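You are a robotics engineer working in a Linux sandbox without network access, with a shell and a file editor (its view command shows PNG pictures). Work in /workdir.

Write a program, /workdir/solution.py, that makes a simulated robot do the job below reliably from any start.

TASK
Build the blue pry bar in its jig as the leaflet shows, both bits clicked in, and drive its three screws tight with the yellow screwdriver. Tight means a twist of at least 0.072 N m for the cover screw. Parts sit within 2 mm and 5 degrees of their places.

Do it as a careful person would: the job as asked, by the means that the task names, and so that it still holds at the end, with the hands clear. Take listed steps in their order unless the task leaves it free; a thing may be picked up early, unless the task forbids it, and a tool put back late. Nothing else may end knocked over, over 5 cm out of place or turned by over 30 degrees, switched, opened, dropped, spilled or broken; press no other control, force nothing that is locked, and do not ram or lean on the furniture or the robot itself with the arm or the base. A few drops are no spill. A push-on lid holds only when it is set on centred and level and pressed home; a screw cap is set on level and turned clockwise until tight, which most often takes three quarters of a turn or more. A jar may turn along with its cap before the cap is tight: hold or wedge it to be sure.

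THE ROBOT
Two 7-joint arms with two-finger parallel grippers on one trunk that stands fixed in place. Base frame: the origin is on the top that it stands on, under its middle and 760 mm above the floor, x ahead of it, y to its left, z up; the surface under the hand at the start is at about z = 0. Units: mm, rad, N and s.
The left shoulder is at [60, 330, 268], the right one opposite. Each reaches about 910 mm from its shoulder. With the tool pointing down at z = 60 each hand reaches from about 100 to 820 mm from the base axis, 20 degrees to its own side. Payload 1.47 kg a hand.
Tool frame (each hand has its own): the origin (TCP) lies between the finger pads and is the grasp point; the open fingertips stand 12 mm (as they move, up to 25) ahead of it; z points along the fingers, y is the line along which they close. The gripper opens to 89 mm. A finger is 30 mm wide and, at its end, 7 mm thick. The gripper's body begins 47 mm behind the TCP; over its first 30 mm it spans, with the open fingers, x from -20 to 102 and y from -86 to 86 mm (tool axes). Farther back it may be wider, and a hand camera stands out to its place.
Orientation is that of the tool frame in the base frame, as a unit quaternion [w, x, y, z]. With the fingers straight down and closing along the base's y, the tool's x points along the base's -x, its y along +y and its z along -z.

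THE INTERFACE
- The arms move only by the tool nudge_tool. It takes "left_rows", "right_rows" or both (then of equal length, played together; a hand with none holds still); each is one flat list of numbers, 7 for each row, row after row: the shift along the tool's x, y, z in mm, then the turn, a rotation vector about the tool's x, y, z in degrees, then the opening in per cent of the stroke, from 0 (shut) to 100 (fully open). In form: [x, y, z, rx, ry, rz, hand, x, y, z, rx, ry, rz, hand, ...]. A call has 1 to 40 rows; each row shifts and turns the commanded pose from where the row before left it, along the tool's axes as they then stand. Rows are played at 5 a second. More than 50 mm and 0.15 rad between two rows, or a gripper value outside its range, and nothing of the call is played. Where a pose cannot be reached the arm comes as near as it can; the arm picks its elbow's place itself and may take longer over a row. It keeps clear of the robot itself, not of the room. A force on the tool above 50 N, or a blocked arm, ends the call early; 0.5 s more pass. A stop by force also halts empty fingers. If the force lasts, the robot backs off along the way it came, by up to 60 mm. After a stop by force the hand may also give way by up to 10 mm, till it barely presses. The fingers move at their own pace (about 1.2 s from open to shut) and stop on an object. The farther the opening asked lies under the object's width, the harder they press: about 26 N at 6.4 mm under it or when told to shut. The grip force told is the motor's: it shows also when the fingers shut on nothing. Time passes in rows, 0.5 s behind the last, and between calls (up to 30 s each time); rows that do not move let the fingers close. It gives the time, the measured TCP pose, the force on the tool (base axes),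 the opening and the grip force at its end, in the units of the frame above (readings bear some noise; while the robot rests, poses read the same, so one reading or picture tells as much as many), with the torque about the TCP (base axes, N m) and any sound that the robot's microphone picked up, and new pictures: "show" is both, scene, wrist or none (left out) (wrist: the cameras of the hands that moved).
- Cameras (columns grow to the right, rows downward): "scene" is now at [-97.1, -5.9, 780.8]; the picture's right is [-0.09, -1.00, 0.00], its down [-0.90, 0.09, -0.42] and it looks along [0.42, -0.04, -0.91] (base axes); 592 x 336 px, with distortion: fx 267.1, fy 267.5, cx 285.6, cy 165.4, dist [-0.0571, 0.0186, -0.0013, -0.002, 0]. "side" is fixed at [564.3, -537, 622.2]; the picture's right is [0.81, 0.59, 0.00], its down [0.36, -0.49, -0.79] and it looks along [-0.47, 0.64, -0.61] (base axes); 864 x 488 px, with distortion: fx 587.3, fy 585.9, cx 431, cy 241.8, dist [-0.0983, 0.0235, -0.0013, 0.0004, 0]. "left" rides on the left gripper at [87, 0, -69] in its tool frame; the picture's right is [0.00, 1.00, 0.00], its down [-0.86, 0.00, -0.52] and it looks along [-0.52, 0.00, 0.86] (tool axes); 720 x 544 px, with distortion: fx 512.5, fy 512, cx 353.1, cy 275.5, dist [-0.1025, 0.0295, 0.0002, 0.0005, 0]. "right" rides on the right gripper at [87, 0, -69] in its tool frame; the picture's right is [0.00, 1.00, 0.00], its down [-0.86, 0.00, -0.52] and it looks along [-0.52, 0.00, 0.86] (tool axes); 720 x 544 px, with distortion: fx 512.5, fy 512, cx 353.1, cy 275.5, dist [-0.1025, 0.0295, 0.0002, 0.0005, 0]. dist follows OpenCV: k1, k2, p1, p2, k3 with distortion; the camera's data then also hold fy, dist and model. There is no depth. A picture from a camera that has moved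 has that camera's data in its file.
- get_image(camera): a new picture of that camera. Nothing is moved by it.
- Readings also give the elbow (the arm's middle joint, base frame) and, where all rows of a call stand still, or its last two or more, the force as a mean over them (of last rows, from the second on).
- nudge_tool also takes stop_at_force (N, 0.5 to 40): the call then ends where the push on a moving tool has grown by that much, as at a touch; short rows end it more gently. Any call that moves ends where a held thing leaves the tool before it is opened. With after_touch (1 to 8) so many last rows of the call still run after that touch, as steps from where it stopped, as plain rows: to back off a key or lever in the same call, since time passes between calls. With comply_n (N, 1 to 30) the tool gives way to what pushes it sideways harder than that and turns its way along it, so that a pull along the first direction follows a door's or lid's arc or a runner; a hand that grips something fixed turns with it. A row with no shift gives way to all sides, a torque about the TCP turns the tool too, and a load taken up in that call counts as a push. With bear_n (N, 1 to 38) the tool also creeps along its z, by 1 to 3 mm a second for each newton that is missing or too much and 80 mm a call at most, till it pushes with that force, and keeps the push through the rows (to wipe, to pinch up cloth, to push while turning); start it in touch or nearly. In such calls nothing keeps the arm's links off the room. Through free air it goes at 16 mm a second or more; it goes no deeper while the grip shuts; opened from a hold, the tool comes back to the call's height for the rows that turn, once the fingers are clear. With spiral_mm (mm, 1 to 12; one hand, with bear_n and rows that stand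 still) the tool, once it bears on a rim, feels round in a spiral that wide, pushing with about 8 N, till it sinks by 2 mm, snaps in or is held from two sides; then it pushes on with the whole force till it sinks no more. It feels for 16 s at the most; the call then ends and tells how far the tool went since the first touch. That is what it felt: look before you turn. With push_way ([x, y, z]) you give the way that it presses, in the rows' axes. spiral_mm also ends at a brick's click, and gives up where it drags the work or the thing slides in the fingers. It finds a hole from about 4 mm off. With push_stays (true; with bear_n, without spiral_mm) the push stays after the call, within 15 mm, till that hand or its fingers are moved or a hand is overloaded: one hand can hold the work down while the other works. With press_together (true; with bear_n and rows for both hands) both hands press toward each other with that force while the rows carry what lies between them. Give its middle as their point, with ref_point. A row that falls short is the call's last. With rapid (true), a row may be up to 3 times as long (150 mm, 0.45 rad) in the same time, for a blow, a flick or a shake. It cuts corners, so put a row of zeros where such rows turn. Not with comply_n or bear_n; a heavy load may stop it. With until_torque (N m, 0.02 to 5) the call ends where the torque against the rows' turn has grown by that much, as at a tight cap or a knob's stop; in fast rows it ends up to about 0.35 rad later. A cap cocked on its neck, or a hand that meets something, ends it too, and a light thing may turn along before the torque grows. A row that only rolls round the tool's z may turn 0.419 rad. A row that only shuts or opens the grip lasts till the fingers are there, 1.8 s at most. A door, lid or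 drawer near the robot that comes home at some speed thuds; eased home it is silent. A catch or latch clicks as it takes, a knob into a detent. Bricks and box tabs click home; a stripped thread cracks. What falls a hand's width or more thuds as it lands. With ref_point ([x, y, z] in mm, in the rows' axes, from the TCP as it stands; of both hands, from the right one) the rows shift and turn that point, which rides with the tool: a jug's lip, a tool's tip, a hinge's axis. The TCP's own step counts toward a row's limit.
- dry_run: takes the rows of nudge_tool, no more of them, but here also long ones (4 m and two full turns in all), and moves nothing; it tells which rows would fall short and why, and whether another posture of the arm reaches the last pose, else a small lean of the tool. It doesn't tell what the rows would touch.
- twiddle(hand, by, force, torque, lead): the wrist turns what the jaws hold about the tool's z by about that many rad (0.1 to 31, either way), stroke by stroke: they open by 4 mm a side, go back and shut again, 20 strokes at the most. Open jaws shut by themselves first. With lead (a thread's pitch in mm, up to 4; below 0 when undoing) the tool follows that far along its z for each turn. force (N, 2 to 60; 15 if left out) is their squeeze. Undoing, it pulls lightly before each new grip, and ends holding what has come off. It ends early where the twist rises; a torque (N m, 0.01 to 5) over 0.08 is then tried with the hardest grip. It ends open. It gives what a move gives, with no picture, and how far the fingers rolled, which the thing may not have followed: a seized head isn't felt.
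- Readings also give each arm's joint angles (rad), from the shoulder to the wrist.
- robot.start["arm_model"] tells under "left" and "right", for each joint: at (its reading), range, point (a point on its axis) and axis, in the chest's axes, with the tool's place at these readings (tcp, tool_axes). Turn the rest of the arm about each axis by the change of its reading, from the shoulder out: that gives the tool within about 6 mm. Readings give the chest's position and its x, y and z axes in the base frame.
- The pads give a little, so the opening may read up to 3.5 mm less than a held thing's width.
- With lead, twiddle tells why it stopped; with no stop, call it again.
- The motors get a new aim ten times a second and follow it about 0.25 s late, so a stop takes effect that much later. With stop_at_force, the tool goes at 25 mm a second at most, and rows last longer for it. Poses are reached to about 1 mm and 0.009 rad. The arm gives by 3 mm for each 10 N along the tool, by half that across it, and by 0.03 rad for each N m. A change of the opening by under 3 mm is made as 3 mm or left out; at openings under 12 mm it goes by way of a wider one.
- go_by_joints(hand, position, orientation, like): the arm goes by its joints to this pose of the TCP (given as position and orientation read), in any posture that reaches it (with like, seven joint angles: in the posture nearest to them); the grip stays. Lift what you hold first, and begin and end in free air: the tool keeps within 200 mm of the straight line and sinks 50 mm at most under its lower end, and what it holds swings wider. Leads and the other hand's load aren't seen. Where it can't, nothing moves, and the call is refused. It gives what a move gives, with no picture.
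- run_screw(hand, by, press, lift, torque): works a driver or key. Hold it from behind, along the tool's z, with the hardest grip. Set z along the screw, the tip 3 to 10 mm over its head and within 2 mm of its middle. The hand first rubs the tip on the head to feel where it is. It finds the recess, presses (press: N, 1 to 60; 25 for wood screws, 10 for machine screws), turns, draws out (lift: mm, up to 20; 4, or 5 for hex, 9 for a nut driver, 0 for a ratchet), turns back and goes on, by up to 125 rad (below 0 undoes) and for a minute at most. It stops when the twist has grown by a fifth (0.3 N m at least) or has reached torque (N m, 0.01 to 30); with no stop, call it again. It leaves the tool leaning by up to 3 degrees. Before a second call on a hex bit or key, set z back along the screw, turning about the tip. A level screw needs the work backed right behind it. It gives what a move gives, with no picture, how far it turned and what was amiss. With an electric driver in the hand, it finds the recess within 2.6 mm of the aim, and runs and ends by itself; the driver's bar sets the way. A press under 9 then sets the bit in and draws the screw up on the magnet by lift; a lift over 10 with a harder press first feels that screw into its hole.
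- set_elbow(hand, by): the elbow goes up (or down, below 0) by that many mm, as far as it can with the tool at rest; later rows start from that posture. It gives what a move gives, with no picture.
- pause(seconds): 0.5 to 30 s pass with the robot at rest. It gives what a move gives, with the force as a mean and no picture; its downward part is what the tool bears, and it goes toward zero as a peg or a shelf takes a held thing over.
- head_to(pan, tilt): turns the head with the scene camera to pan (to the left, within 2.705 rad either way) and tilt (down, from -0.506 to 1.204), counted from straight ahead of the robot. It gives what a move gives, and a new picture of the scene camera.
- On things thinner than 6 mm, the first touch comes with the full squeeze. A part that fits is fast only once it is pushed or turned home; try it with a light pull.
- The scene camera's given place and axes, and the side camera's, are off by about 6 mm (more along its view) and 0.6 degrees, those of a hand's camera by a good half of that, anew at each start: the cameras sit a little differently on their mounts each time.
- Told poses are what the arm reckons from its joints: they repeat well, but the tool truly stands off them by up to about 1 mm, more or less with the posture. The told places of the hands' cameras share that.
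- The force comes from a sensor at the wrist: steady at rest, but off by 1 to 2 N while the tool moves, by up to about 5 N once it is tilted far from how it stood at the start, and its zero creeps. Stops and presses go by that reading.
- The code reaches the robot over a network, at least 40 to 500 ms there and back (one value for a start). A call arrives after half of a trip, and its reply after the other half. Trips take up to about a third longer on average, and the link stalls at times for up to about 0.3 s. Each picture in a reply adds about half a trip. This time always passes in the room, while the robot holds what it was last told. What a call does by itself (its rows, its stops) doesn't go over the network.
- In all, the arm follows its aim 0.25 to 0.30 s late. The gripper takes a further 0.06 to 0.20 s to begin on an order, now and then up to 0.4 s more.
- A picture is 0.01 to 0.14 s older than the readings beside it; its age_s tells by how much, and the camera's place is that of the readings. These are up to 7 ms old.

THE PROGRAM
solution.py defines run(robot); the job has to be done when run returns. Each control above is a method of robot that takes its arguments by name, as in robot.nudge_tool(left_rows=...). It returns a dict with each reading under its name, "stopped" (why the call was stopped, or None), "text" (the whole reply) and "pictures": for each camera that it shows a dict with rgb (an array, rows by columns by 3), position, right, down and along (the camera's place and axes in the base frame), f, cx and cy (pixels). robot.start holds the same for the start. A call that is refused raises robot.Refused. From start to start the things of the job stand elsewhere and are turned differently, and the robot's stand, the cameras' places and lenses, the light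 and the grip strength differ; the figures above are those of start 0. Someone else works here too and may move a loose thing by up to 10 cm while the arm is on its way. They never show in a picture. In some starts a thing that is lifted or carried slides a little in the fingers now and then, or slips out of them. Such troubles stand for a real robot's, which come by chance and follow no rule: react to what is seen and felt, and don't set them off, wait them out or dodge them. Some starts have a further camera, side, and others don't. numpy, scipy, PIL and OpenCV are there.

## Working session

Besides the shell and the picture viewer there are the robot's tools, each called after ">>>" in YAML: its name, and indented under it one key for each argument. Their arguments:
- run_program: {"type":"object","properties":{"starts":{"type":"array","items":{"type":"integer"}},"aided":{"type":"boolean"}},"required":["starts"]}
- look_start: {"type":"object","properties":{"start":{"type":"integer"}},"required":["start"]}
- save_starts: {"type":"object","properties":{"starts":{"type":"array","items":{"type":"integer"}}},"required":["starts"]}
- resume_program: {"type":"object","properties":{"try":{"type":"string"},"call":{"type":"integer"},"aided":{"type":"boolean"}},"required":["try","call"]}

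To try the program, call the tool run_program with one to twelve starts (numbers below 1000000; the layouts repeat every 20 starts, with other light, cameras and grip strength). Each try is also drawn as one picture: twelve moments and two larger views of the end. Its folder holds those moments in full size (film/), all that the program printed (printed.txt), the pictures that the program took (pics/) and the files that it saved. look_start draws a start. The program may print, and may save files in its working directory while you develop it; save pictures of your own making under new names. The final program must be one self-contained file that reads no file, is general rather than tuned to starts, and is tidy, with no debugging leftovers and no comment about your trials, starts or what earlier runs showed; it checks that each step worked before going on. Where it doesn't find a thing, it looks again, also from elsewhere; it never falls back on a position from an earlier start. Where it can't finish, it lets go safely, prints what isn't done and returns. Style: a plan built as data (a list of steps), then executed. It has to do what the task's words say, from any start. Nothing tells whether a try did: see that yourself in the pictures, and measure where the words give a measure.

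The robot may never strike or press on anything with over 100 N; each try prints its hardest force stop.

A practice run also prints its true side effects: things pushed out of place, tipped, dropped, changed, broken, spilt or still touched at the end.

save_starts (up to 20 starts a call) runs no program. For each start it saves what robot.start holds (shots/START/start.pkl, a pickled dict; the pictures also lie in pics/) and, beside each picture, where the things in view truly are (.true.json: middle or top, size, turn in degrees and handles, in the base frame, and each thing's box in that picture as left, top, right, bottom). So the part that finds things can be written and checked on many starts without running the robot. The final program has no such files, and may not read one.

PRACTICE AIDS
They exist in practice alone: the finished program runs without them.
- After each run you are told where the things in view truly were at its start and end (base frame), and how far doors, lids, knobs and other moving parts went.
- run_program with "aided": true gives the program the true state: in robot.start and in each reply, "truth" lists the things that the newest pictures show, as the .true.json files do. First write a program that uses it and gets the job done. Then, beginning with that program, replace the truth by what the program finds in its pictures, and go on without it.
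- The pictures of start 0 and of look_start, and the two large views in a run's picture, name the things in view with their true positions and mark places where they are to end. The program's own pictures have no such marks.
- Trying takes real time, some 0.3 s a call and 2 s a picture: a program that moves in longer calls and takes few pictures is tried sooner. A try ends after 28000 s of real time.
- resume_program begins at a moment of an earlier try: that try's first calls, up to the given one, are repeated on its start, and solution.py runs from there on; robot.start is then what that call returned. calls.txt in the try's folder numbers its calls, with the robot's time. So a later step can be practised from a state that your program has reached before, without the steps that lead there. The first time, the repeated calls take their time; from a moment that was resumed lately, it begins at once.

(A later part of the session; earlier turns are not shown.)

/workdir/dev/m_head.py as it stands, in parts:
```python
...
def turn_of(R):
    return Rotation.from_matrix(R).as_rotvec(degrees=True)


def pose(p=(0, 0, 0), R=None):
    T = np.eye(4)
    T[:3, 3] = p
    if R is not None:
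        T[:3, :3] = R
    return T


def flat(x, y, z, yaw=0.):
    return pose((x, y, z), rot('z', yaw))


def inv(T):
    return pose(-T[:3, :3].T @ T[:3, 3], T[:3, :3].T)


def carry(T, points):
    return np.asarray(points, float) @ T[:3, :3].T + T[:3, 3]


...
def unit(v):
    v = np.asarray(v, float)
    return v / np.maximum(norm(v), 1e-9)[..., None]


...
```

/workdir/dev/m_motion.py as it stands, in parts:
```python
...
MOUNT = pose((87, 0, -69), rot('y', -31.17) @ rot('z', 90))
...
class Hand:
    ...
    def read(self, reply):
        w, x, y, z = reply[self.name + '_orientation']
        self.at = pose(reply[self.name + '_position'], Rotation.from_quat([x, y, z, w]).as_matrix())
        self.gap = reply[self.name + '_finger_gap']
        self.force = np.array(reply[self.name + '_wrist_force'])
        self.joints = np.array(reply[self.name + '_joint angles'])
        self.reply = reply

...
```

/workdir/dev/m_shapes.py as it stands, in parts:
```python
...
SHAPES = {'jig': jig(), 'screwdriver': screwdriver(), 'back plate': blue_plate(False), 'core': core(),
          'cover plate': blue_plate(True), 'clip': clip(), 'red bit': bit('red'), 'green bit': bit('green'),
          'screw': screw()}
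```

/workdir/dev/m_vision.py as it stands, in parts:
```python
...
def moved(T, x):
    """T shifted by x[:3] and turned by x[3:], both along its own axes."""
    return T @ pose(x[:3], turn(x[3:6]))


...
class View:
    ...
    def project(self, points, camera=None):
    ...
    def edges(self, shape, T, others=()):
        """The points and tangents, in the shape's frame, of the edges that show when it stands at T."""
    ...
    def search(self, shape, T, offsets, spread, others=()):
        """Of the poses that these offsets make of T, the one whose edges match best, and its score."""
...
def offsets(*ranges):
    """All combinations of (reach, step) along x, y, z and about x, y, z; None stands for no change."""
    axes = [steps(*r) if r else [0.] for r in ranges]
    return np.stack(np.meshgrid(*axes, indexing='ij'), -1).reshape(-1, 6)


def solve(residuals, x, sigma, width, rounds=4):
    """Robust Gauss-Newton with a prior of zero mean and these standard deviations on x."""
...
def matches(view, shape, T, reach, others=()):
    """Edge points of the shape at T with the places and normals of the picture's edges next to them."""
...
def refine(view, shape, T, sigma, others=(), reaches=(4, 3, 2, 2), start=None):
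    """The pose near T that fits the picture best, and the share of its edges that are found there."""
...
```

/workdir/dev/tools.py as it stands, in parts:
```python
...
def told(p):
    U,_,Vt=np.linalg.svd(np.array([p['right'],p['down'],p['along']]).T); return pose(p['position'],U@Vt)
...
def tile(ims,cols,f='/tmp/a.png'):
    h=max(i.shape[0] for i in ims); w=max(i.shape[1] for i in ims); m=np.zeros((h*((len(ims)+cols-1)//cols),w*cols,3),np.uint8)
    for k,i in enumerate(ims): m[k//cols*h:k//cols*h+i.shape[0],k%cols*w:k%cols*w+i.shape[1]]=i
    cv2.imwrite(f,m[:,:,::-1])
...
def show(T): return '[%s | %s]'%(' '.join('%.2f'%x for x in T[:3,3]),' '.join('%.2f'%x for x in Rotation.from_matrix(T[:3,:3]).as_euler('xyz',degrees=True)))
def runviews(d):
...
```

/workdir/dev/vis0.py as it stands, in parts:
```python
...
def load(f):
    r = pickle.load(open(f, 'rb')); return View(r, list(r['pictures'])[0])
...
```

View /tmp/a.png

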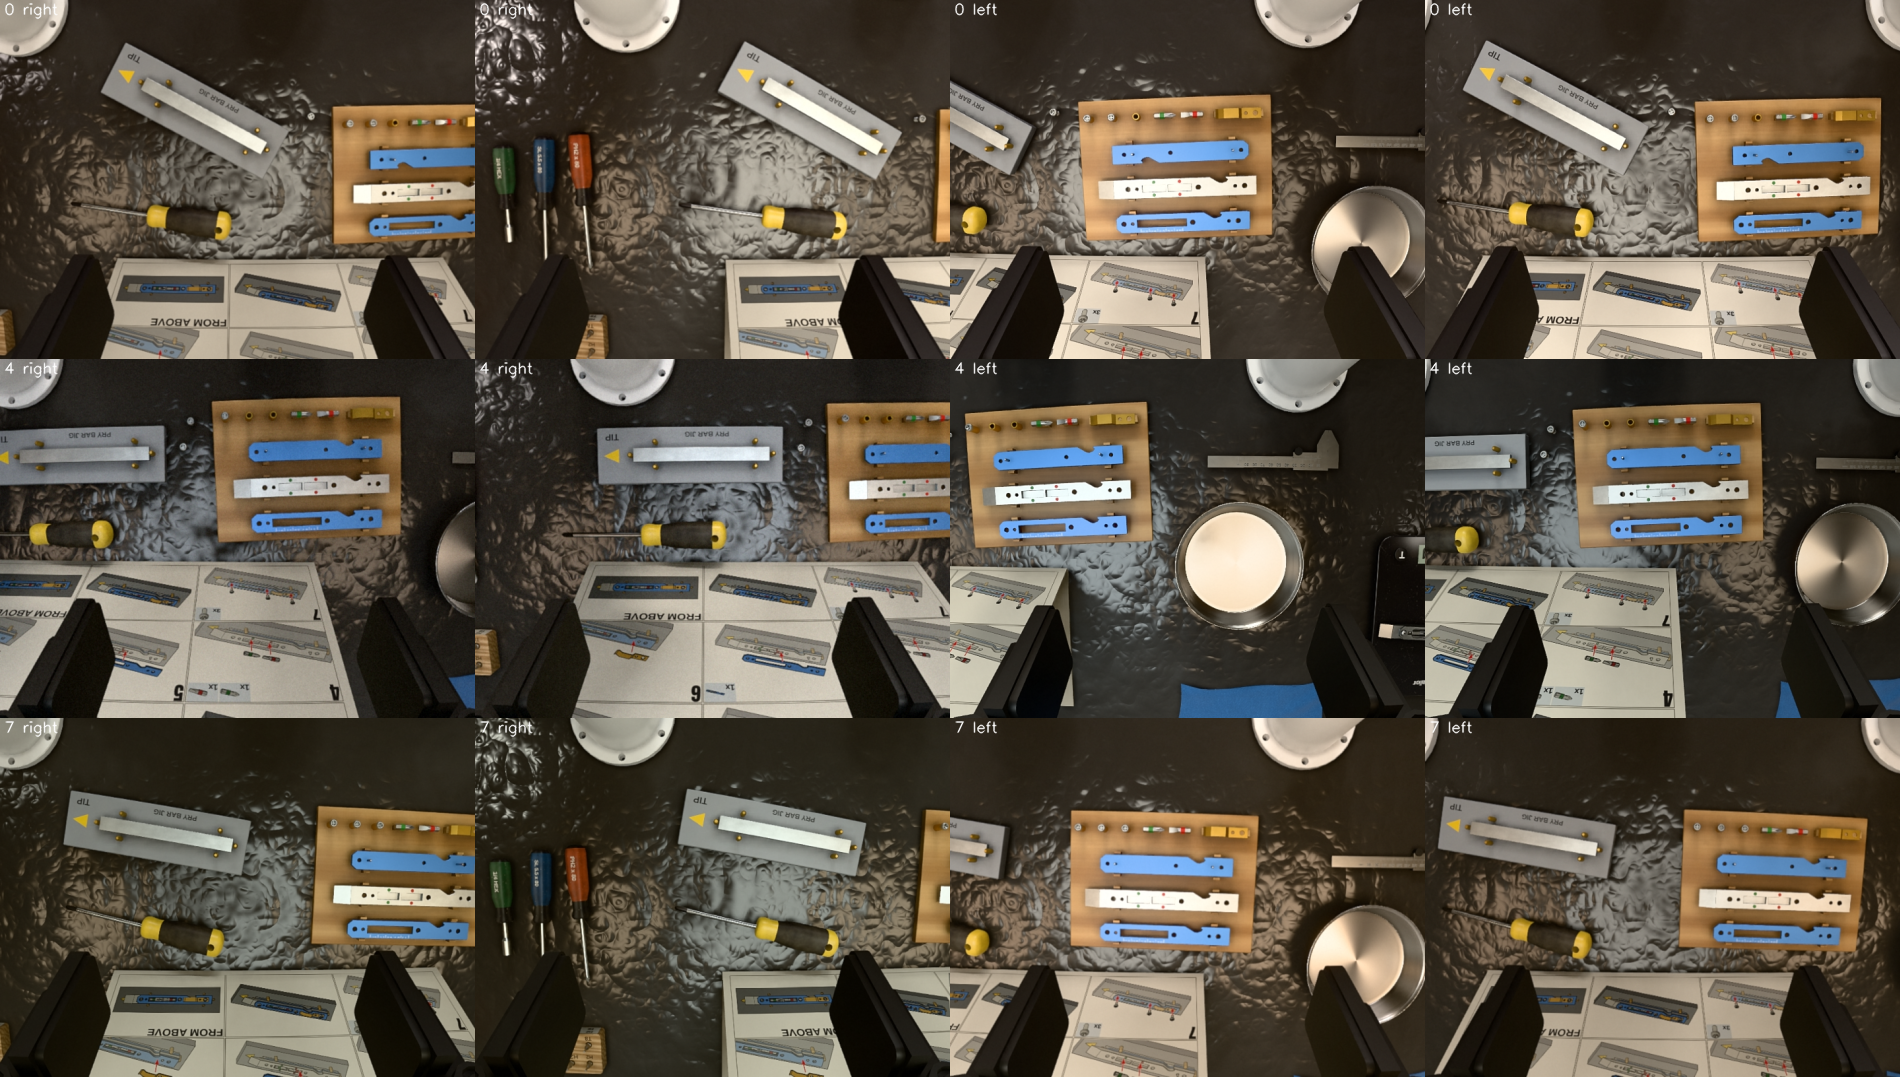

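>>> run_program:
  starts: [30,31,32,33,34,35,36,37,38,39]
  aided: true

```text
start 30: the program ran to its end; ended at 41 s after 16 calls; force stops 0; side effects: none; picture: runs/008_start30/film.png
truly, at the start (base frame, mm): pry bar jig middle [167.0, -279.0, 15.0], turned 96.0 degrees; pry bar back plate middle [196.0, 19.0, 24.0], turned -94.0 degrees; pry bar core middle [246.0, -35.0, 19.0], turned -90.0 degrees; pry bar cover plate middle [288.0, -30.0, 17.0], turned -90.0 degrees; pocket clip middle [162.0, 39.0, 19.0], turned -90.0 degrees; red banded bit middle [162.0, -15.0, 19.0], turned -90.0 degrees; green banded bit middle [162.0, -46.0, 19.0], turned -90.0 degrees; cover screw middle [162.0, -79.0, 18.0], turned -90.0 degrees; cover screw middle [162.0, -107.0, 18.0], turned -90.0 degrees; cover screw middle [144.0, -146.0, 16.0], turned -70.0 degrees; threadlocker cap middle [535.0, -530.0, 67.0], turned -80.0 degrees; size eight star bit middle [422.0, -582.0, 23.0], turned 0.0 degrees; two millimetre hex bit middle [448.0, -582.0, 23.0], turned 0.0 degrees; size ten star bit middle [422.0, -606.0, 23.0], turned 0.0 degrees; two and a half millimetre hex bit middle [448.0, -606.0, 23.0], turned 0.0 degrees; size fifteen star bit middle [422.0, -630.0, 23.0], turned 0.0 degrees
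truly, at the end (base frame, mm): pry bar jig middle [167.0, -279.0, 15.0], turned 96.0 degrees; pry bar back plate middle [196.0, 19.0, 24.0], turned -94.0 degrees; pry bar core middle [246.0, -35.0, 19.0], turned -90.0 degrees; pry bar cover plate middle [288.0, -30.0, 17.0], turned -90.0 degrees; pocket clip middle [162.0, 39.0, 19.0], turned -90.0 degrees; red banded bit middle [162.0, -15.0, 19.0], turned -90.0 degrees; green banded bit middle [162.0, -46.0, 19.0], turned -90.0 degrees; cover screw middle [162.0, -79.0, 18.0], turned -90.0 degrees; cover screw middle [162.0, -107.0, 18.0], turned -90.0 degrees; cover screw middle [144.0, -146.0, 16.0], turned -70.0 degrees; pry bar leaflet middle [425.0, -200.0, 133.0], turned -90.0 degrees; parts board middle [225.0, -35.0, 11.0], turned -90.0 degrees; cross screwdriver middle [258.0, -371.0, 15.0], turned -91.0 degrees; flat screwdriver middle [259.0, -635.0, 11.0], turned -2.0 degrees; cross screwdriver middle [254.0, -585.0, 11.0], turned 3.0 degrees; magnetic bit handle middle [244.0, -685.0, 11.0], turned 1.0 degrees
truly, parts that move: calliper slide slides from 0 (shut) to 100 (open) mm: -0 at the start, -0 to -0 on the way, -0 at the end
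the left hand stopped short: out of reach _joint angles: [-0.297, -0.853, -0.646, 2.262, -0.469, 1.618, 0.534]
right_elbow: [-134.0, -303.9, 492.0]
left joints allow a turn about the tool's z of: [1.745, -4.538]
chest position: [-0.1, 0.0, 267.9]
chest axes: [[1.0, 0.0, 0.0], [0.0, 1.0, 0.0], [0.0, 0.0, 1.0]]
head pan, tilt: [-0.197, 1.173]
the left hand stopped short: out of reach ht_joint angles: [-0.297, -0.853, -0.646, 2.262, -0.469, 1.618, 0.534]
right_elbow: [-134.0, -303.9, 492.0]
left joints allow a turn about the tool's z of: [0.0, -4.538]
chest position: [-0.1, 0.0, 267.9]
chest axes: [[1.0, 0.0, 0.0], [0.0, 1.0, 0.0], [0.0, 0.0, 1.0]]
head pan, tilt: [-0.197, 1.173]
the left hand stopped short: out of reach ht_joint angles: [-0.297, -0.853, -0.646, 2.262, -0.469, 1.618, 0.534]
right_elbow: [-134.0, -303.9, 492.0]
left joints allow a turn about the tool's z of: [0.0, -4.538]
chest position: [-0.1, 0.0, 267.9]
chest axes: [[1.0, 0.0, 0.0], [0.0, 1.0, 0.0], [0.0, 0.0, 1.0]]
head pan, tilt: [-0.197, 1.173]

start 31: the program ran to its end; ended at 48 s after 17 calls; force stops 0; side effects: none; picture: runs/008_start31/film.png
truly, at the start (base frame, mm): pry bar jig middle [236.0, -222.0, 15.0], turned 88.0 degrees; pry bar back plate middle [335.0, 50.0, 27.0], turned 88.0 degrees; pry bar core middle [296.0, 65.0, 19.0], turned -90.0 degrees; pry bar cover plate middle [338.0, 70.0, 17.0], turned -90.0 degrees; pocket clip middle [212.0, 139.0, 19.0], turned -90.0 degrees; red banded bit middle [212.0, 85.0, 19.0], turned -90.0 degrees; green banded bit middle [212.0, 54.0, 19.0], turned -90.0 degrees; cover screw middle [213.0, 21.0, 18.0], turned -90.0 degrees; cover screw middle [212.0, -7.0, 18.0], turned -90.0 degrees; cover screw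 middle [212.0, -35.0, 18.0], turned -90.0 degrees; pry bar leaflet middle [475.0, -100.0, 133.0], turned -90.0 degrees; parts board middle [275.0, 65.0, 11.0], turned -90.0 degrees; cross screwdriver middle [328.0, -261.0, 15.0], turned -90.0 degrees; wallet middle [660.0, 70.0, 9.0], turned -83.0 degrees; steel parts dish middle [360.0, 305.0, 21.0], turned -90.0 degrees; bunch of keys middle [630.0, -60.0, 3.0], turned -60.0 degrees
truly, at the end (base frame, mm): pry bar jig middle [236.0, -222.0, 15.0], turned 88.0 degrees; pry bar back plate middle [335.0, 50.0, 27.0], turned 88.0 degrees; pry bar core middle [296.0, 65.0, 19.0], turned -90.0 degrees; pry bar cover plate middle [338.0, 70.0, 17.0], turned -90.0 degrees; pocket clip middle [212.0, 139.0, 19.0], turned -90.0 degrees; red banded bit middle [212.0, 85.0, 19.0], turned -90.0 degrees; green banded bit middle [212.0, 54.0, 19.0], turned -90.0 degrees; cover screw middle [213.0, 21.0, 18.0], turned -90.0 degrees; cover screw middle [212.0, -7.0, 18.0], turned -90.0 degrees; cover screw middle [212.0, -35.0, 18.0], turned -90.0 degrees; cross screwdriver middle [328.0, -261.0, 15.0], turned -90.0 degrees; pry bar leaflet middle [475.0, -100.0, 133.0], turned -90.0 degrees; cross screwdriver middle [304.0, -485.0, 11.0], turned 3.0 degrees; parts board middle [275.0, 65.0, 11.0], turned -90.0 degrees; flat screwdriver middle [309.0, -535.0, 11.0], turned -2.0 degrees; left cross screw middle [276.0, -664.0, 18.0], turned -84.0 degrees
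truly, parts that move: calliper slide slides from 0 (shut) to 100 (open) mm: -0 at the start, -0 to -0 on the way, -0 at the end; kitchen scale tare button slides from 0 (shut) to 2 (open) mm: -0 at the start, -0 to -0 on the way, -0 at the end

start 32: the program ran to its end; ended at 48 s after 16 calls; force stops 0; side effects: none; picture: runs/008_start32/film.png
truly, at the start (base frame, mm): pry bar jig middle [185.0, -250.0, 15.0], turned -90.0 degrees; pry bar back plate middle [204.0, 21.0, 24.0], turned -90.0 degrees; pry bar core middle [246.0, 15.0, 19.0], turned -90.0 degrees; pry bar cover plate middle [288.0, 21.0, 17.0], turned -90.0 degrees; pocket clip middle [162.0, 89.0, 19.0], turned -90.0 degrees; red banded bit middle [162.0, 35.0, 19.0], turned -90.0 degrees; green banded bit middle [162.0, 5.0, 19.0], turned -90.0 degrees; pry bar leaflet middle [425.0, -150.0, 133.0], turned -90.0 degrees; threadlocker cap middle [535.0, -480.0, 67.0], turned -80.0 degrees; size eight star bit middle [422.0, -532.0, 23.0], turned 0.0 degrees; two millimetre hex bit middle [448.0, -532.0, 23.0], turned 0.0 degrees; size ten star bit middle [422.0, -556.0, 23.0], turned 0.0 degrees; two and a half millimetre hex bit middle [448.0, -556.0, 23.0], turned 0.0 degrees; size fifteen star bit middle [422.0, -580.0, 23.0], turned 0.0 degrees; threadlocker stick middle [535.0, -480.0, 34.0], turned -80.0 degrees; three millimetre hex bit middle [448.0, -580.0, 23.0], turned 0.0 degrees
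truly, at the end (base frame, mm): pry bar jig middle [185.0, -250.0, 15.0], turned -90.0 degrees; pry bar back plate middle [204.0, 21.0, 24.0], turned -90.0 degrees; pry bar core middle [246.0, 15.0, 19.0], turned -90.0 degrees; pry bar cover plate middle [288.0, 21.0, 17.0], turned -90.0 degrees; pocket clip middle [162.0, 89.0, 19.0], turned -90.0 degrees; red banded bit middle [162.0, 35.0, 19.0], turned -90.0 degrees; green banded bit middle [162.0, 5.0, 19.0], turned -90.0 degrees; cover screw middle [162.0, -29.0, 18.0], turned -90.0 degrees; cover screw middle [162.0, -57.0, 18.0], turned -90.0 degrees; cover screw middle [162.0, -85.0, 18.0], turned -90.0 degrees; cross screwdriver middle [284.0, -319.0, 15.0], turned -93.0 degrees; pry bar leaflet middle [425.0, -150.0, 133.0], turned -90.0 degrees; parts board middle [225.0, 15.0, 11.0], turned -90.0 degrees; cross screwdriver middle [254.0, -535.0, 11.0], turned 3.0 degrees; magnetic bit handle middle [244.0, -635.0, 11.0], turned 1.0 degrees; flat screwdriver middle [259.0, -585.0, 11.0], turned -2.0 degrees
truly, parts that move: kitchen scale tare button slides from 0 (shut) to 2 (open) mm: -0 at the start, -0 to -0 on the way, -0 at the end; calliper slide slides from 0 (shut) to 100 (open) mm: -0 at the start, -0 to -0 on the way, -0 at the end
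the left hand stopped short: out of reach t_joint angles: [-0.093, -0.981, -0.714, 2.244, -0.585, 1.716, 0.674]
right_elbow: [-164.0, -343.9, 464.2]
left joints allow a turn about the tool's z of: [0.0, -4.538]
chest position: [-0.2, -0.1, 267.9]
chest axes: [[1.0, 0.0, 0.0], [0.0, 1.0, 0.0], [0.0, 0.0, 1.0]]
head pan, tilt: [-0.232, 1.086]
the left hand stopped short: out of reach t_joint angles: [-0.093, -0.981, -0.714, 2.244, -0.585, 1.716, 0.674]
right_elbow: [-164.0, -343.9, 464.2]
left joints allow a turn about the tool's z of: [0.0, -4.538]
chest position: [-0.2, -0.1, 267.9]
chest axes: [[1.0, 0.0, 0.0], [0.0, 1.0, 0.0], [0.0, 0.0, 1.0]]
head pan, tilt: [-0.232, 1.086]

start 33: the program ran to its end; ended at 47 s after 17 calls; force stops 0; side effects: none; picture: runs/008_start33/film.png
truly, at the start (base frame, mm): pry bar jig middle [235.0, -150.0, 15.0], turned -90.0 degrees; pry bar back plate middle [238.0, 118.0, 24.0], turned -85.0 degrees; pry bar core middle [280.0, 116.0, 19.0], turned -85.0 degrees; pry bar cover plate middle [321.0, 126.0, 17.0], turned -85.0 degrees; pocket clip middle [190.0, 183.0, 19.0], turned -85.0 degrees; red banded bit middle [195.0, 129.0, 19.0], turned -85.0 degrees; green banded bit middle [197.0, 98.0, 19.0], turned -85.0 degrees; cover screw middle [200.0, 65.0, 18.0], turned -85.0 degrees; cover screw middle [203.0, 37.0, 18.0], turned -85.0 degrees; cover screw middle [206.0, 9.0, 18.0], turned -85.0 degrees; pry bar leaflet middle [475.0, -50.0, 133.0], turned -90.0 degrees; steel parts dish middle [360.0, 355.0, 21.0], turned -90.0 degrees; cross screwdriver middle [327.0, -213.0, 15.0], turned -91.0 degrees; parts board middle [259.0, 114.0, 11.0], turned -85.0 degrees; tip-end screw middle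 [419.0, 498.0, 25.0], turned -94.0 degrees; vernier calliper middle [219.0, 402.0, 3.0], turned -90.0 degrees
truly, at the end (base frame, mm): pry bar jig middle [235.0, -150.0, 15.0], turned -90.0 degrees; pry bar back plate middle [238.0, 118.0, 24.0], turned -85.0 degrees; pry bar core middle [280.0, 116.0, 19.0], turned -85.0 degrees; pry bar cover plate middle [321.0, 126.0, 17.0], turned -85.0 degrees; pocket clip middle [190.0, 183.0, 19.0], turned -85.0 degrees; red banded bit middle [195.0, 129.0, 19.0], turned -85.0 degrees; green banded bit middle [197.0, 98.0, 19.0], turned -85.0 degrees; cover screw middle [200.0, 65.0, 18.0], turned -85.0 degrees; cover screw middle [203.0, 37.0, 18.0], turned -85.0 degrees; cover screw middle [206.0, 9.0, 18.0], turned -85.0 degrees; cross screwdriver middle [327.0, -213.0, 15.0], turned -91.0 degrees; pry bar leaflet middle [475.0, -50.0, 133.0], turned -90.0 degrees; parts board middle [259.0, 114.0, 11.0], turned -85.0 degrees; cross screwdriver middle [304.0, -435.0, 11.0], turned 3.0 degrees; left cross screw middle [276.0, -614.0, 18.0], turned -84.0 degrees; right cross screw middle [279.0, -638.0, 18.0], turned -84.0 degrees
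truly, parts that move: calliper slide slides from 0 (shut) to 100 (open) mm: -0 at the start, -0 to -0 on the way, -0 at the end; kitchen scale tare button slides from 0 (shut) to 2 (open) mm: -0 at the start, -0 to -0 on the way, -0 at the end

start 34: the program ran to its end; ended at 52 s after 17 calls; force stops 0; side effects: none; picture: runs/008_start34/film.png
truly, at the start (base frame, mm): pry bar jig middle [254.0, -175.0, 15.0], turned -84.0 degrees; pry bar back plate middle [190.0, 259.0, 8.0], turned -173.0 degrees; pry bar core middle [289.0, 111.0, 19.0], turned -86.0 degrees; pry bar cover plate middle [330.0, 119.0, 17.0], turned -86.0 degrees; pocket clip middle [200.0, 179.0, 19.0], turned -86.0 degrees; red banded bit middle [204.0, 125.0, 19.0], turned -86.0 degrees; green banded bit middle [206.0, 94.0, 19.0], turned -86.0 degrees; cover screw middle [208.0, 61.0, 18.0], turned -86.0 degrees; cover screw middle [210.0, 33.0, 18.0], turned -86.0 degrees; cover screw middle [196.0, -5.0, 16.0], turned -59.0 degrees; pry bar leaflet middle [475.0, -50.0, 133.0], turned -90.0 degrees; cross screwdriver middle [330.0, -210.0, 15.0], turned -90.0 degrees; wristwatch middle [610.0, -190.0, 5.0], turned -93.0 degrees; threadlocker cap middle [585.0, -380.0, 67.0], turned -80.0 degrees; threadlocker stick middle [585.0, -380.0, 34.0], turned -80.0 degrees; parts board middle [268.0, 109.0, 11.0], turned -86.0 degrees
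truly, at the end (base frame, mm): pry bar jig middle [254.0, -175.0, 15.0], turned -84.0 degrees; pry bar back plate middle [190.0, 259.0, 8.0], turned -173.0 degrees; pry bar core middle [289.0, 111.0, 19.0], turned -86.0 degrees; pry bar cover plate middle [330.0, 119.0, 17.0], turned -86.0 degrees; pocket clip middle [200.0, 179.0, 19.0], turned -86.0 degrees; red banded bit middle [204.0, 125.0, 19.0], turned -86.0 degrees; green banded bit middle [206.0, 94.0, 19.0], turned -86.0 degrees; cover screw middle [208.0, 61.0, 18.0], turned -86.0 degrees; cover screw middle [210.0, 33.0, 18.0], turned -86.0 degrees; cover screw middle [196.0, -5.0, 16.0], turned -59.0 degrees; cross screwdriver middle [330.0, -210.0, 15.0], turned -90.0 degrees; pry bar leaflet middle [475.0, -50.0, 133.0], turned -90.0 degrees; cross screwdriver middle [304.0, -435.0, 11.0], turned 3.0 degrees; parts board middle [268.0, 109.0, 11.0], turned -86.0 degrees; flat screwdriver middle [309.0, -485.0, 11.0], turned -2.0 degrees; left cross screw middle [276.0, -614.0, 18.0], turned -84.0 degrees
truly, parts that move: kitchen scale tare button slides from 0 (shut) to 2 (open) mm: -0 at the start, -0 to -0 on the way, -0 at the end; calliper slide slides from 0 (shut) to 100 (open) mm: -0 at the start, -0 to -0 on the way, -0 at the end

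start 35: the program ran to its end; ended at 48 s after 16 calls; force stops 0; side effects: none; picture: runs/008_start35/film.png
truly, at the start (base frame, mm): pry bar jig middle [149.0, -192.0, 15.0], turned -89.0 degrees; pry bar back plate middle [203.0, 137.0, 24.0], turned -89.0 degrees; pry bar core middle [246.0, 133.0, 19.0], turned -89.0 degrees; pry bar cover plate middle [287.0, 140.0, 17.0], turned -89.0 degrees; pocket clip middle [160.0, 205.0, 19.0], turned -89.0 degrees; red banded bit middle [161.0, 151.0, 19.0], turned -89.0 degrees; green banded bit middle [162.0, 120.0, 19.0], turned -89.0 degrees; cover screw middle [151.0, 7.0, 8.0], turned 151.0 degrees; pry bar leaflet middle [425.0, -50.0, 133.0], turned -90.0 degrees; steel parts dish middle [310.0, 355.0, 21.0], turned -90.0 degrees; bunch of keys middle [580.0, -10.0, 3.0], turned -60.0 degrees; parts board middle [225.0, 132.0, 11.0], turned -89.0 degrees; torch middle [650.0, -180.0, 22.0], turned -86.0 degrees; coin middle [665.0, -35.0, 1.0], turned -90.0 degrees; polishing cloth middle [580.0, 381.0, 1.0], its own corners [[474.0, 481.0, 1.0], [477.0, 287.0, 1.0], [674.0, 287.0, 2.0], [672.0, 482.0, 2.0]], 100% lying open; wallet middle [610.0, 120.0, 9.0], turned -83.0 degrees
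truly, at the end (base frame, mm): pry bar jig middle [149.0, -192.0, 15.0], turned -89.0 degrees; pry bar back plate middle [203.0, 137.0, 24.0], turned -89.0 degrees; pry bar core middle [246.0, 133.0, 19.0], turned -89.0 degrees; pry bar cover plate middle [287.0, 140.0, 17.0], turned -89.0 degrees; pocket clip middle [160.0, 205.0, 19.0], turned -89.0 degrees; red banded bit middle [161.0, 151.0, 19.0], turned -89.0 degrees; green banded bit middle [162.0, 120.0, 19.0], turned -89.0 degrees; cover screw middle [151.0, 7.0, 8.0], turned 151.0 degrees; cross screwdriver middle [258.0, -215.0, 15.0], turned -100.0 degrees; pry bar leaflet middle [425.0, -50.0, 133.0], turned -90.0 degrees; cross screwdriver middle [254.0, -435.0, 11.0], turned 3.0 degrees; flat screwdriver middle [259.0, -485.0, 11.0], turned -2.0 degrees; left cross screw middle [226.0, -614.0, 18.0], turned -84.0 degrees; right cross screw middle [229.0, -638.0, 18.0], turned -84.0 degrees; left slotted screw middle [231.0, -662.0, 17.0], turned -84.0 degrees; screw test block middle [230.0, -650.0, 10.0], turned -84.0 degrees
truly, parts that move: kitchen scale tare button slides from 0 (shut) to 2 (open) mm: -0 at the start, -0 to -0 on the way, -0 at the end

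start 36: the program ran to its end; ended at 54 s after 17 calls; force stops 0; side effects: none; picture: runs/008_start36/film.png
truly, at the start (base frame, mm): pry bar jig middle [193.0, -170.0, 15.0], turned 127.0 degrees; pry bar back plate middle [248.0, 175.0, 24.0], turned -87.0 degrees; pry bar core middle [290.0, 172.0, 19.0], turned -87.0 degrees; pry bar cover plate middle [332.0, 180.0, 17.0], turned -86.0 degrees; pocket clip middle [202.0, 241.0, 19.0], turned -87.0 degrees; red banded bit middle [205.0, 187.0, 19.0], turned -87.0 degrees; green banded bit middle [207.0, 156.0, 19.0], turned -87.0 degrees; cover screw middle [209.0, 123.0, 18.0], turned -87.0 degrees; cover screw middle [211.0, 95.0, 18.0], turned -87.0 degrees; cover screw middle [200.0, 41.0, 8.0], turned -23.0 degrees; pry bar leaflet middle [475.0, 0.0, 133.0], turned -90.0 degrees; steel parts dish middle [360.0, 405.0, 21.0], turned -90.0 degrees; parts board middle [269.0, 171.0, 11.0], turned -87.0 degrees; cross screwdriver middle [330.0, -160.0, 15.0], turned -90.0 degrees; wristwatch middle [610.0, -140.0, 5.0], turned -93.0 degrees; bunch of keys middle [630.0, 40.0, 3.0], turned -60.0 degrees
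truly, at the end (base frame, mm): pry bar jig middle [193.0, -170.0, 15.0], turned 127.0 degrees; pry bar back plate middle [248.0, 175.0, 24.0], turned -87.0 degrees; pry bar core middle [290.0, 172.0, 19.0], turned -87.0 degrees; pry bar cover plate middle [332.0, 180.0, 17.0], turned -86.0 degrees; pocket clip middle [202.0, 241.0, 19.0], turned -87.0 degrees; red banded bit middle [205.0, 187.0, 19.0], turned -87.0 degrees; green banded bit middle [207.0, 156.0, 19.0], turned -87.0 degrees; cover screw middle [209.0, 123.0, 18.0], turned -87.0 degrees; cover screw middle [211.0, 95.0, 18.0], turned -87.0 degrees; cover screw middle [200.0, 41.0, 8.0], turned -23.0 degrees; cross screwdriver middle [330.0, -160.0, 15.0], turned -90.0 degrees; cross screwdriver middle [304.0, -385.0, 11.0], turned 3.0 degrees; flat screwdriver middle [309.0, -435.0, 11.0], turned -2.0 degrees; pry bar leaflet middle [475.0, 0.0, 133.0], turned -90.0 degrees; left slotted screw middle [281.0, -612.0, 17.0], turned -84.0 degrees; right cross screw middle [279.0, -588.0, 18.0], turned -84.0 degrees

start 37: the program ran to its end; ended at 45 s after 17 calls; force stops 0; side effects: none; picture: runs/008_start37/film.png
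truly, at the start (base frame, mm): pry bar jig middle [235.0, -200.0, 15.0], turned -90.0 degrees; pry bar back plate middle [247.0, 72.0, 24.0], turned -85.0 degrees; pry bar core middle [289.0, 71.0, 19.0], turned -85.0 degrees; pry bar cover plate middle [330.0, 80.0, 17.0], turned -85.0 degrees; pocket clip middle [199.0, 137.0, 19.0], turned -85.0 degrees; red banded bit middle [204.0, 84.0, 19.0], turned -85.0 degrees; green banded bit middle [206.0, 53.0, 19.0], turned -85.0 degrees; cover screw middle [209.0, 19.0, 18.0], turned -85.0 degrees; cover screw middle [212.0, -8.0, 18.0], turned -85.0 degrees; cover screw middle [214.0, -36.0, 18.0], turned -85.0 degrees; pry bar leaflet middle [475.0, -100.0, 133.0], turned -90.0 degrees; parts board middle [268.0, 69.0, 11.0], turned -85.0 degrees; cross screwdriver middle [319.0, -263.0, 15.0], turned -85.0 degrees; steel parts dish middle [360.0, 305.0, 21.0], turned -90.0 degrees; wallet middle [660.0, 70.0, 9.0], turned -83.0 degrees; threadlocker cap middle [585.0, -430.0, 67.0], turned -80.0 degrees
truly, at the end (base frame, mm): pry bar jig middle [235.0, -200.0, 15.0], turned -90.0 degrees; pry bar back plate middle [247.0, 72.0, 24.0], turned -85.0 degrees; pry bar core middle [289.0, 71.0, 19.0], turned -85.0 degrees; pry bar cover plate middle [330.0, 80.0, 17.0], turned -85.0 degrees; pocket clip middle [199.0, 137.0, 19.0], turned -85.0 degrees; red banded bit middle [204.0, 84.0, 19.0], turned -85.0 degrees; green banded bit middle [206.0, 53.0, 19.0], turned -85.0 degrees; cover screw middle [209.0, 19.0, 18.0], turned -85.0 degrees; cover screw middle [212.0, -8.0, 18.0], turned -85.0 degrees; cover screw middle [214.0, -36.0, 18.0], turned -85.0 degrees; cross screwdriver middle [319.0, -263.0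, 15.0], turned -85.0 degrees; pry bar leaflet middle [475.0, -100.0, 133.0], turned -90.0 degrees; parts board middle [268.0, 69.0, 11.0], turned -85.0 degrees; cross screwdriver middle [304.0, -485.0, 11.0], turned 3.0 degrees; left cross screw middle [276.0, -664.0, 18.0], turned -84.0 degrees; magnetic bit handle middle [294.0, -585.0, 11.0], turned 1.0 degrees
truly, parts that move: kitchen scale tare button slides from 0 (shut) to 2 (open) mm: -0 at the start, -0 to -0 on the way, -0 at the end

start 38: the program ran to its end; ended at 49 s after 17 calls; force stops 0; side effects: none; picture: runs/008_start38/film.png
truly, at the start (base frame, mm): pry bar jig middle [220.0, -265.0, 15.0], turned 110.0 degrees; pry bar back plate middle [253.0, 69.0, 24.0], turned -90.0 degrees; pry bar core middle [295.0, 64.0, 19.0], turned -90.0 degrees; pry bar cover plate middle [337.0, 70.0, 17.0], turned -90.0 degrees; pocket clip middle [211.0, 138.0, 19.0], turned -90.0 degrees; red banded bit middle [211.0, 84.0, 19.0], turned -90.0 degrees; green banded bit middle [211.0, 53.0, 19.0], turned -90.0 degrees; cover screw middle [211.0, 19.0, 18.0], turned -90.0 degrees; cover screw middle [211.0, -9.0, 18.0], turned -90.0 degrees; cover screw middle [211.0, -37.0, 18.0], turned -90.0 degrees; pry bar leaflet middle [475.0, -100.0, 133.0], turned -90.0 degrees; parts board middle [274.0, 64.0, 11.0], turned -90.0 degrees; cross screwdriver middle [334.0, -270.0, 15.0], turned -90.0 degrees; steel parts dish middle [360.0, 305.0, 21.0], turned -90.0 degrees; wallet middle [660.0, 70.0, 9.0], turned -83.0 degrees; bunch of keys middle [630.0, -60.0, 3.0], turned -60.0 degrees
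truly, at the end (base frame, mm): pry bar jig middle [220.0, -265.0, 15.0], turned 110.0 degrees; pry bar back plate middle [253.0, 69.0, 24.0], turned -90.0 degrees; pry bar core middle [295.0, 64.0, 19.0], turned -90.0 degrees; pry bar cover plate middle [337.0, 70.0, 17.0], turned -90.0 degrees; pocket clip middle [211.0, 138.0, 19.0], turned -90.0 degrees; red banded bit middle [211.0, 84.0, 19.0], turned -90.0 degrees; green banded bit middle [211.0, 53.0, 19.0], turned -90.0 degrees; cover screw middle [211.0, 19.0, 18.0], turned -90.0 degrees; cover screw middle [211.0, -9.0, 18.0], turned -90.0 degrees; cover screw middle [211.0, -37.0, 18.0], turned -90.0 degrees; cross screwdriver middle [334.0, -270.0, 15.0], turned -90.0 degrees; cross screwdriver middle [304.0, -485.0, 11.0], turned 3.0 degrees; pry bar leaflet middle [475.0, -100.0, 133.0], turned -90.0 degrees; flat screwdriver middle [309.0, -535.0, 11.0], turned -2.0 degrees; parts board middle [274.0, 64.0, 11.0], turned -90.0 degrees; left cross screw middle [276.0, -664.0, 18.0], turned -84.0 degrees
truly, parts that move: kitchen scale tare button slides from 0 (shut) to 2 (open) mm: -0 at the start, -0 to -0 on the way, -0 at the end

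start 39: the program ran to its end; ended at 55 s after 17 calls; force stops 0; side effects: none; picture: runs/008_start39/film.png
truly, at the start (base frame, mm): pry bar jig middle [187.0, -121.0, 15.0], turned 154.0 degrees; pry bar back plate middle [237.0, 177.0, 24.0], turned -87.0 degrees; pry bar core middle [279.0, 174.0, 19.0], turned -87.0 degrees; pry bar cover plate middle [321.0, 182.0, 17.0], turned -87.0 degrees; pocket clip middle [191.0, 243.0, 19.0], turned -87.0 degrees; red banded bit middle [194.0, 189.0, 19.0], turned -87.0 degrees; green banded bit middle [196.0, 158.0, 19.0], turned -87.0 degrees; cover screw middle [198.0, 125.0, 18.0], turned -87.0 degrees; cover screw middle [199.0, 97.0, 18.0], turned -87.0 degrees; cover screw middle [201.0, 69.0, 18.0], turned -87.0 degrees; pry bar leaflet middle [475.0, 0.0, 133.0], turned -90.0 degrees; steel parts dish middle [360.0, 405.0, 21.0], turned -90.0 degrees; cross screwdriver middle [330.0, -160.0, 15.0], turned -90.0 degrees; bunch of keys middle [630.0, 40.0, 3.0], turned -60.0 degrees; wristwatch middle [610.0, -140.0, 5.0], turned -93.0 degrees; vernier calliper middle [219.0, 452.0, 3.0], turned -90.0 degrees
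truly, at the end (base frame, mm): pry bar jig middle [187.0, -121.0, 15.0], turned 154.0 degrees; pry bar back plate middle [237.0, 177.0, 24.0], turned -87.0 degrees; pry bar core middle [279.0, 174.0, 19.0], turned -87.0 degrees; pry bar cover plate middle [321.0, 182.0, 17.0], turned -87.0 degrees; pocket clip middle [191.0, 243.0, 19.0], turned -87.0 degrees; red banded bit middle [194.0, 189.0, 19.0], turned -87.0 degrees; green banded bit middle [196.0, 158.0, 19.0], turned -87.0 degrees; cover screw middle [198.0, 125.0, 18.0], turned -87.0 degrees; cover screw middle [199.0, 97.0, 18.0], turned -87.0 degrees; cover screw middle [201.0, 69.0, 18.0], turned -87.0 degrees; cross screwdriver middle [330.0, -160.0, 15.0], turned -90.0 degrees; pry bar leaflet middle [475.0, 0.0, 133.0], turned -90.0 degrees; cross screwdriver middle [304.0, -385.0, 11.0], turned 3.0 degrees; parts board middle [258.0, 172.0, 11.0], turned -87.0 degrees; left slotted screw middle [281.0, -612.0, 17.0], turned -84.0 degrees; flat screwdriver middle [309.0, -435.0, 11.0], turned -2.0 degrees
truly, parts that move: calliper slide slides from 0 (shut) to 100 (open) mm: -0 at the start, -0 to -0 on the way, -0 at the end; kitchen scale tare button slides from 0 (shut) to 2 (open) mm: -0 at the start, -0 to -0 on the way, -0 at the end
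```

```bash
cd /workdir; cat > /tmp/v.py <<'E'
exec(open('/workdir/dev/tools.py').read())
V=runviews('/workdir/runs/007_start0')
r=V[8].reply
print({k:v for k,v in r.items() if k.startswith('left')})
print({k:v for k,v in r['pictures']['left'].items() if k!='rgb'})
for v in V:
    print(v.hand, show(v.tool), 'told-tool in base', (v.told[:3,3]-v.camera[:3,3]).round(2), turn_of(v.told[:3,:3]@v.camera[:3,:3].T).round(2))
E
python3 /tmp/v.py
```

```text
{'left_position': [200.9, -109.4, 140.4], 'left_orientation': [-0.003, -0.342, 0.94, 0.003], 'left_wrist_force': [0.2, 0.2, -0.4], 'left_wrist_torque': [-0.03, 0.03, 0.01], 'left_finger_gap': 88.9, 'left_grip_force': 0.0, 'left_joint angles': [1.094, 0.089, 0.168, 2.203, -0.014, 0.855, -1.173], 'left_elbow': [88.0, 257.1, 554.8], "left joints allow a turn about the tool's z of": [1.92, -4.189]}
{'position': array([ 133.6, -164.7,  210.6]), 'right': array([-0.6421,  0.7666,  0.0049]), 'down': array([0.6586, 0.5484, 0.5152]), 'along': array([ 0.3923,  0.3341, -0.857 ]), 'f': 512.5, 'cx': 353.1, 'cy': 275.5, 'fy': 512.0, 'dist': array([-0.1025,  0.0295,  0.0002,  0.0005,  0.    ]), 'model': 'radial', 'age_s': 0.027}
right [290.40 -60.20 320.30 | -179.85 -25.41 179.85] told-tool in base [ 0.08 -0.41 -0.45] [ 0.   -0.06 -0.1 ]
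right [290.00 -230.90 319.20 | 179.75 -25.29 -179.94] told-tool in base [-0.02 -0.15  0.04] [-0.1  -0.   -0.15]
right [279.50 177.00 125.40 | -179.92 -0.08 89.84] told-tool in base [-0.24 -1.   -0.12] [ 0.01 -0.01 -0.08]
right [280.20 175.60 125.30 | 180.00 0.23 -0.11] told-tool in base [-0.68 -0.53 -0.05] [-0.04 -0.1  -0.03]
right [280.00 175.70 125.50 | 179.68 0.16 -90.00] told-tool in base [-0.49 -0.11 -0.05] [-0.08 -0.05 -0.12]
right [297.60 -141.60 159.90 | 179.67 -9.74 -89.89] told-tool in base [-0.55 -0.02 -0.22] [-0.04 -0.1  -0.09]
left [290.70 189.40 320.00 | 180.00 -25.29 180.00] told-tool in base [-1.02  0.6   0.54] [-0.03 -0.01 -0.08]
left [290.30 19.10 319.70 | 179.88 -25.29 -179.97] told-tool in base [-1.02  0.67  0.64] [-0.03 -0.06 -0.13]
left [200.90 -109.40 140.40 | 179.56 -0.21 -140.01] told-tool in base [-1.17  0.85  0.89] [-0.09 -0.14 -0.03]
left [200.60 -108.70 140.20 | 179.90 -0.05 -50.05] told-tool in base [-1.52  0.87  0.93] [-0.12 -0.11 -0.06]
left [200.10 -108.50 140.00 | 179.93 0.15 40.13] told-tool in base [-1.7   0.25  0.82] [-0.02 -0.19 -0.16]
```

```bash
cd /workdir; cat >> dev/tools.py <<'E'
RUNS=sorted(glob.glob('/workdir/runs/007_*'))+sorted(glob.glob('/workdir/runs/008_*'))
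TN={'pry bar jig':('jig',0,0),'pry bar back plate':('back plate',0,0),'pry bar core':('core',13.5,0),'pry bar cover plate':('cover plate',0,0),'pocket clip':('clip',8.4,0),'red banded bit':('red bit',0,3.2),'green banded bit':('green bit',0,3.2),'cover screw':('screw',0,0)}
def truthposes(truth):
    out={}
    for t in truth:
        if t['name'] in TN:
            n,dx,dz=TN[t['name']]
            T=flat(*t['centre'][:2],t['foot_top_z'][0]+dz,t['yaw'])@pose((-dx,0,0))
            if n=='screw': out.setdefault('screws',[]).append(T)
            else: out[n]=T
        elif t['name']=='cross screwdriver' and t['size'][0]>195:
            out['screwdriver']=flat(*t['centre'][:2],15.5,t['yaw'])@pose((-102,0,0))
    return out
def runtruth(d):
    tr=json.load(open(d+'/truth.json')); out=truthposes(tr)
    for f in sorted(glob.glob(d+'/v*.pkl')):
        o=truthposes(pickle.load(open(f,'rb')).get('truth') or [])
        for k,v in o.items():
            if k not in out or (k=='screws' and len(v)>len(out[k])): out[k]=v
    return out
E
cat > dev/cal1.py <<'E'
exec(open('/workdir/dev/tools.py').read())
from scipy.optimize import least_squares
def lock(v,S,T,others=()):
    best=(None,-1)
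    for dz in (-8,-4,0,4,8):
        T0=pose(unit(v.camera[:3,3]-T[:3,3])*dz)@T
        T1,sc=v.search(S,T0,offsets((7,1),(7,1),None,None,None,(1,.5)),2,others)
        T2,q=refine(v,S,T1,[3,3,5,1,1,1],others)
        if q>best[1]: best=(T2,q)
    return best
def joint(obs,base,M0,names,tr):
    # obs: (view, name, points, uv, normals)
    def res(x):
        M=moved(M0,x[:6]); out=[]
        for v,n,P,uv,N in obs:
            k=names.index(n); T=moved(tr[n],x[6+6*k:12+6*k])
            out.append(((v.project(carry(T,P),base(v)@M)-uv)*N).sum(1))
        return np.concatenate(out)
    sig=np.r_[10,10,10,1,1,1,np.tile([3,3,.3,.05,.05,2],len(names))]
    x=np.zeros(len(sig))
    for w in (20,8,3,1.5,.7): x=solve(res,x,sig,w,3)
    r=res(x); return x,np.median(abs(r))
out={}
for d in RUNS:
    tr=runtruth(d); V=runviews(d)
    for h in ('right','left'):
        obs=[]
        for v in V:
            if v.hand!=h: continue
            for n in ('core','cover plate','jig'):
                if n=='cover plate' and tr['back plate'][2,3]>17 : continue
                if len(v.edges(SHAPES[n],tr[n])[0])<100: continue
                T,q=lock(v,SHAPES[n],tr[n])
                if q>.6: obs.append((v,n,*matches(v,SHAPES[n],T,1.5)[:3]))
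        names=sorted({o[1] for o in obs})
        xa,ra=joint(obs,lambda v:v.tool,MOUNT,names,tr); xb,rb=joint(obs,lambda v:v.told@inv(MOUNT),MOUNT,names,tr)
        print(d[-7:],h,len(obs),'tool %.2f'%ra,xa[:6].round(2),'told %.2f'%rb,xb[:6].round(2),flush=True)
        out[d,h]=(xa,xb,ra,rb)
pickle.dump(out,open('/workdir/dev/cal1.pkl','wb'))
E
time python3 dev/cal1.py | sed 's/  */ /g'
```

```text
_start0 right 11 tool 0.30 [-2.36 -2.73 2.4 -0.03 0.02 -0.22] told 0.30 [-2.19 -2.36 1.79 0.09 0.01 -0.31]
_start0 left 9 tool 0.27 [-3.08 1.77 6.71 0.2 -0.24 -0.19] told 0.27 [-2.94 1.18 7.22 0.19 -0.22 -0.39]
_start1 right 8 tool 0.28 [-0.69 1.06 -0.65 0.01 0.32 -0.19] told 0.30 [-1.36 0.62 -0.87 -0.04 0.46 -0.12]
_start1 left 7 tool 0.35 [-1.85 -0.92 1.22 0.65 0.28 -0.12] told 0.37 [-2.05 -2.28 1.66 0.41 0.28 0.03]
_start2 right 12 tool 0.31 [ 2.22 2.67 -4.56 0.08 -0.21 0.22] told 0.26 [ 2.37 2.5 -4.68 0.12 -0.24 0.17]
_start2 left 8 tool 0.26 [ 1.51 2.5 0.04 0.31 -0.12 -0.28] told 0.28 [ 1.54 1.73 0.45 0.25 -0.16 -0.23]
_start3 right 11 tool 0.29 [ 1.12 0.62 -4.99 -0.1 0.12 0.25] told 0.29 [ 0.89 0.85 -5.18 0.03 0.2 0.32]
_start3 left 9 tool 0.31 [ 0.95 4.82 7.15 -0.01 -0.01 0.06] told 0.30 [ 0.7 4.24 7.42 -0.06 0.03 0.05]
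_start4 right 13 tool 0.27 [-1.04 1.52 -1.76 -0.4 0.14 0.11] told 0.28 [-0.61 1.46 -2.2 -0.34 0.07 0.11]
_start4 left 8 tool 0.23 [-2.9 -0.6 -5.88 0.05 0.33 0.31] told 0.22 [-2.73 -1.98 -5.64 -0.21 0.29 0.35]
_start5 right 14 tool 0.30 [ 1.93 1.02 -5. 0.27 0.26 0.06] told 0.28 [ 1.72 0.52 -5.28 0.24 0.34 0.09]
_start5 left 9 tool 0.40 [ 2.99 1.94 3.4 0.04 0.56 -0.11] told 0.36 [ 3.41 0.71 3.93 -0.22 0.49 -0.15]
_start6 right 13 tool 0.32 [ 2.69 3.64 0.25 0.2 -0.03 0.11] told 0.33 [ 3.3 3.47 0.04 0.18 -0.12 0.16]
_start6 left 9 tool 0.23 [2.66 0.66 4.14 0.21 0.2 0.22] told 0.25 [2.36 0.6 4.51 0.31 0.29 0.15]
_start7 right 11 tool 0.28 [ 0.06 4.55 -1.13 -0.01 0.2 0.22] told 0.25 [-0.46 4.21 -1.37 -0.08 0.24 0.27]
_start7 left 9 tool 0.27 [-0.48 -1.18 -4.97 -0.02 -0.45 -0.1 ] told 0.27 [-0.99 -1.78 -4.5 -0.04 -0.4 0.1 ]
_start8 right 14 tool 0.30 [ 0.58 -0.07 2.76 -0. 0.19 0.34] told 0.31 [1.35 0.43 2.45 0.17 0.04 0.24]
_start8 left 9 tool 0.29 [-5.09 0.55 -0.86 0.07 0.1 0.33] told 0.28 [-4.84 -0.28 -0.46 0.02 0.06 0.2 ]
_start9 right 13 tool 0.26 [-2.88 -2.78 -1.04 0.11 0.06 -0.14] told 0.28 [-2.49 -3.53 -1.05 0.03 -0.01 -0.1 ]
_start9 left 8 tool 0.27 [ 1.52 -0.95 0.95 -0.21 0.05 -0.11] told 0.26 [ 1.39 -1.21 1.44 -0.13 0.09 -0.33]
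start30 right 13 tool 0.28 [-0.21 3.39 0.09 0.25 0.26 -0.03] told 0.28 [ 0.18 3.34 -0.09 0.25 0.14 0.14]
start30 left 14 tool 0.23 [ 0.54 -2.9 4.36 0.13 0.03 -0.12] told 0.22 [ 2.85 -3.3 4.95 0.16 -0.14 -0.08]
start31 right 8 tool 0.31 [ 2.98 1.4 2.38 0.39 -0.23 -0. ] told 0.30 [ 2.82 1.22 1.91 0.41 -0.2 -0.03]
start31 left 6 tool 0.23 [ 2.03 -1.53 9.94 -0.23 0.62 -0.02] told 0.25 [ 1.64 -1.24 10.21 -0.07 0.72 -0.1 ]
start32 right 13 tool 0.26 [ 1.12 2.58 -1.57 0.05 0.02 -0.24] told 0.26 [ 1.36 2.39 -1.9 0.01 0. -0.27]
start32 left 8 tool 0.50 [ 0.58 1.01 3.87 0.28 -0.25 0.34] told 0.42 [ 0.07 -0.37 4.17 0.02 -0.12 0.28]
start33 right 12 tool 0.31 [-1.57 0.43 2.57 0.17 -0.01 0.57] told 0.29 [-2.05 -0.24 2.32 0.06 0.02 0.55]
start33 left 9 tool 0.27 [-4.69 4.86 -3.9 0.09 0.32 0.01] told 0.27 [-4.33 3.82 -3.57 -0.07 0.23 0.16]
start34 right 11 tool 0.26 [ 5.56 2.95 -2.18 0.22 -0.09 -0.08] told 0.25 [ 6.03 2.87 -2.25 0.22 -0.15 -0.06]
start34 left 8 tool 0.29 [-1.16 0.15 2.4 0.29 -0.29 -0.32] told 0.25 [-1.22 -1.22 2.73 0.05 -0.3 -0.21]
start35 right 10 tool 0.26 [ 1.19 2.57 4.16 0.17 -0.17 0.26] told 0.28 [ 1.05 1.99 4.05 0.06 -0.09 0.27]
start35 left 8 tool 0.25 [ 1.58 0.04 2.52 -0.15 -0.09 0.17] told 0.27 [ 0.92 -0.15 2.87 -0.1 0.11 0.03]
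start36 right 11 tool 0.24 [ 1.34 2.04 -0.36 0.06 -0.12 -0.1 ] told 0.24 [ 1.4 2.13 -0.62 0.11 -0.12 -0.11]
start36 left 8 tool 0.27 [ 1.35 1.12 -1.36 -0.01 0.02 0.04] told 0.27 [ 0.72 0.17 -1.06 -0.15 0.16 0.03]
start37 right 13 tool 0.34 [ 0.96 6.35 -1.53 0.31 0.1 -0.3 ] told 0.31 [ 1.52 5.92 -1.78 0.18 0.02 -0.37]
start37 left 9 tool 0.24 [ 0.62 0.02 -4.99 -0.09 0.01 0.2 ] told 0.27 [ 0.86 -1.05 -4.51 -0.2 -0.01 0.1 ]
start38 right 12 tool 0.35 [ 8. 2.94 -4.7 0.05 -0.19 -0.06] told 0.35 [ 7.99 3. -4.96 0.13 -0.14 -0.08]
start38 left 8 tool 0.31 [-2.96 -0.93 8.37 0.21 -0.54 -0.25] told 0.23 [-3.17 -2.48 8.65 -0.08 -0.47 -0.17]
start39 right 11 tool 0.23 [ 0.56 2.5 0.04 -0.25 -0.08 -0.19] told 0.22 [ 0.46 2.81 -0.07 -0.13 -0.04 -0.21]
start39 left 8 tool 0.36 [ 0.62 0.32 -4.92 0.55 0.08 -0.25] told 0.33 [ 0.61 -0.43 -4.4 0.51 0.08 -0.31]
real	2m25.487s
user	2m48.923s
sys	0m1.231s
```

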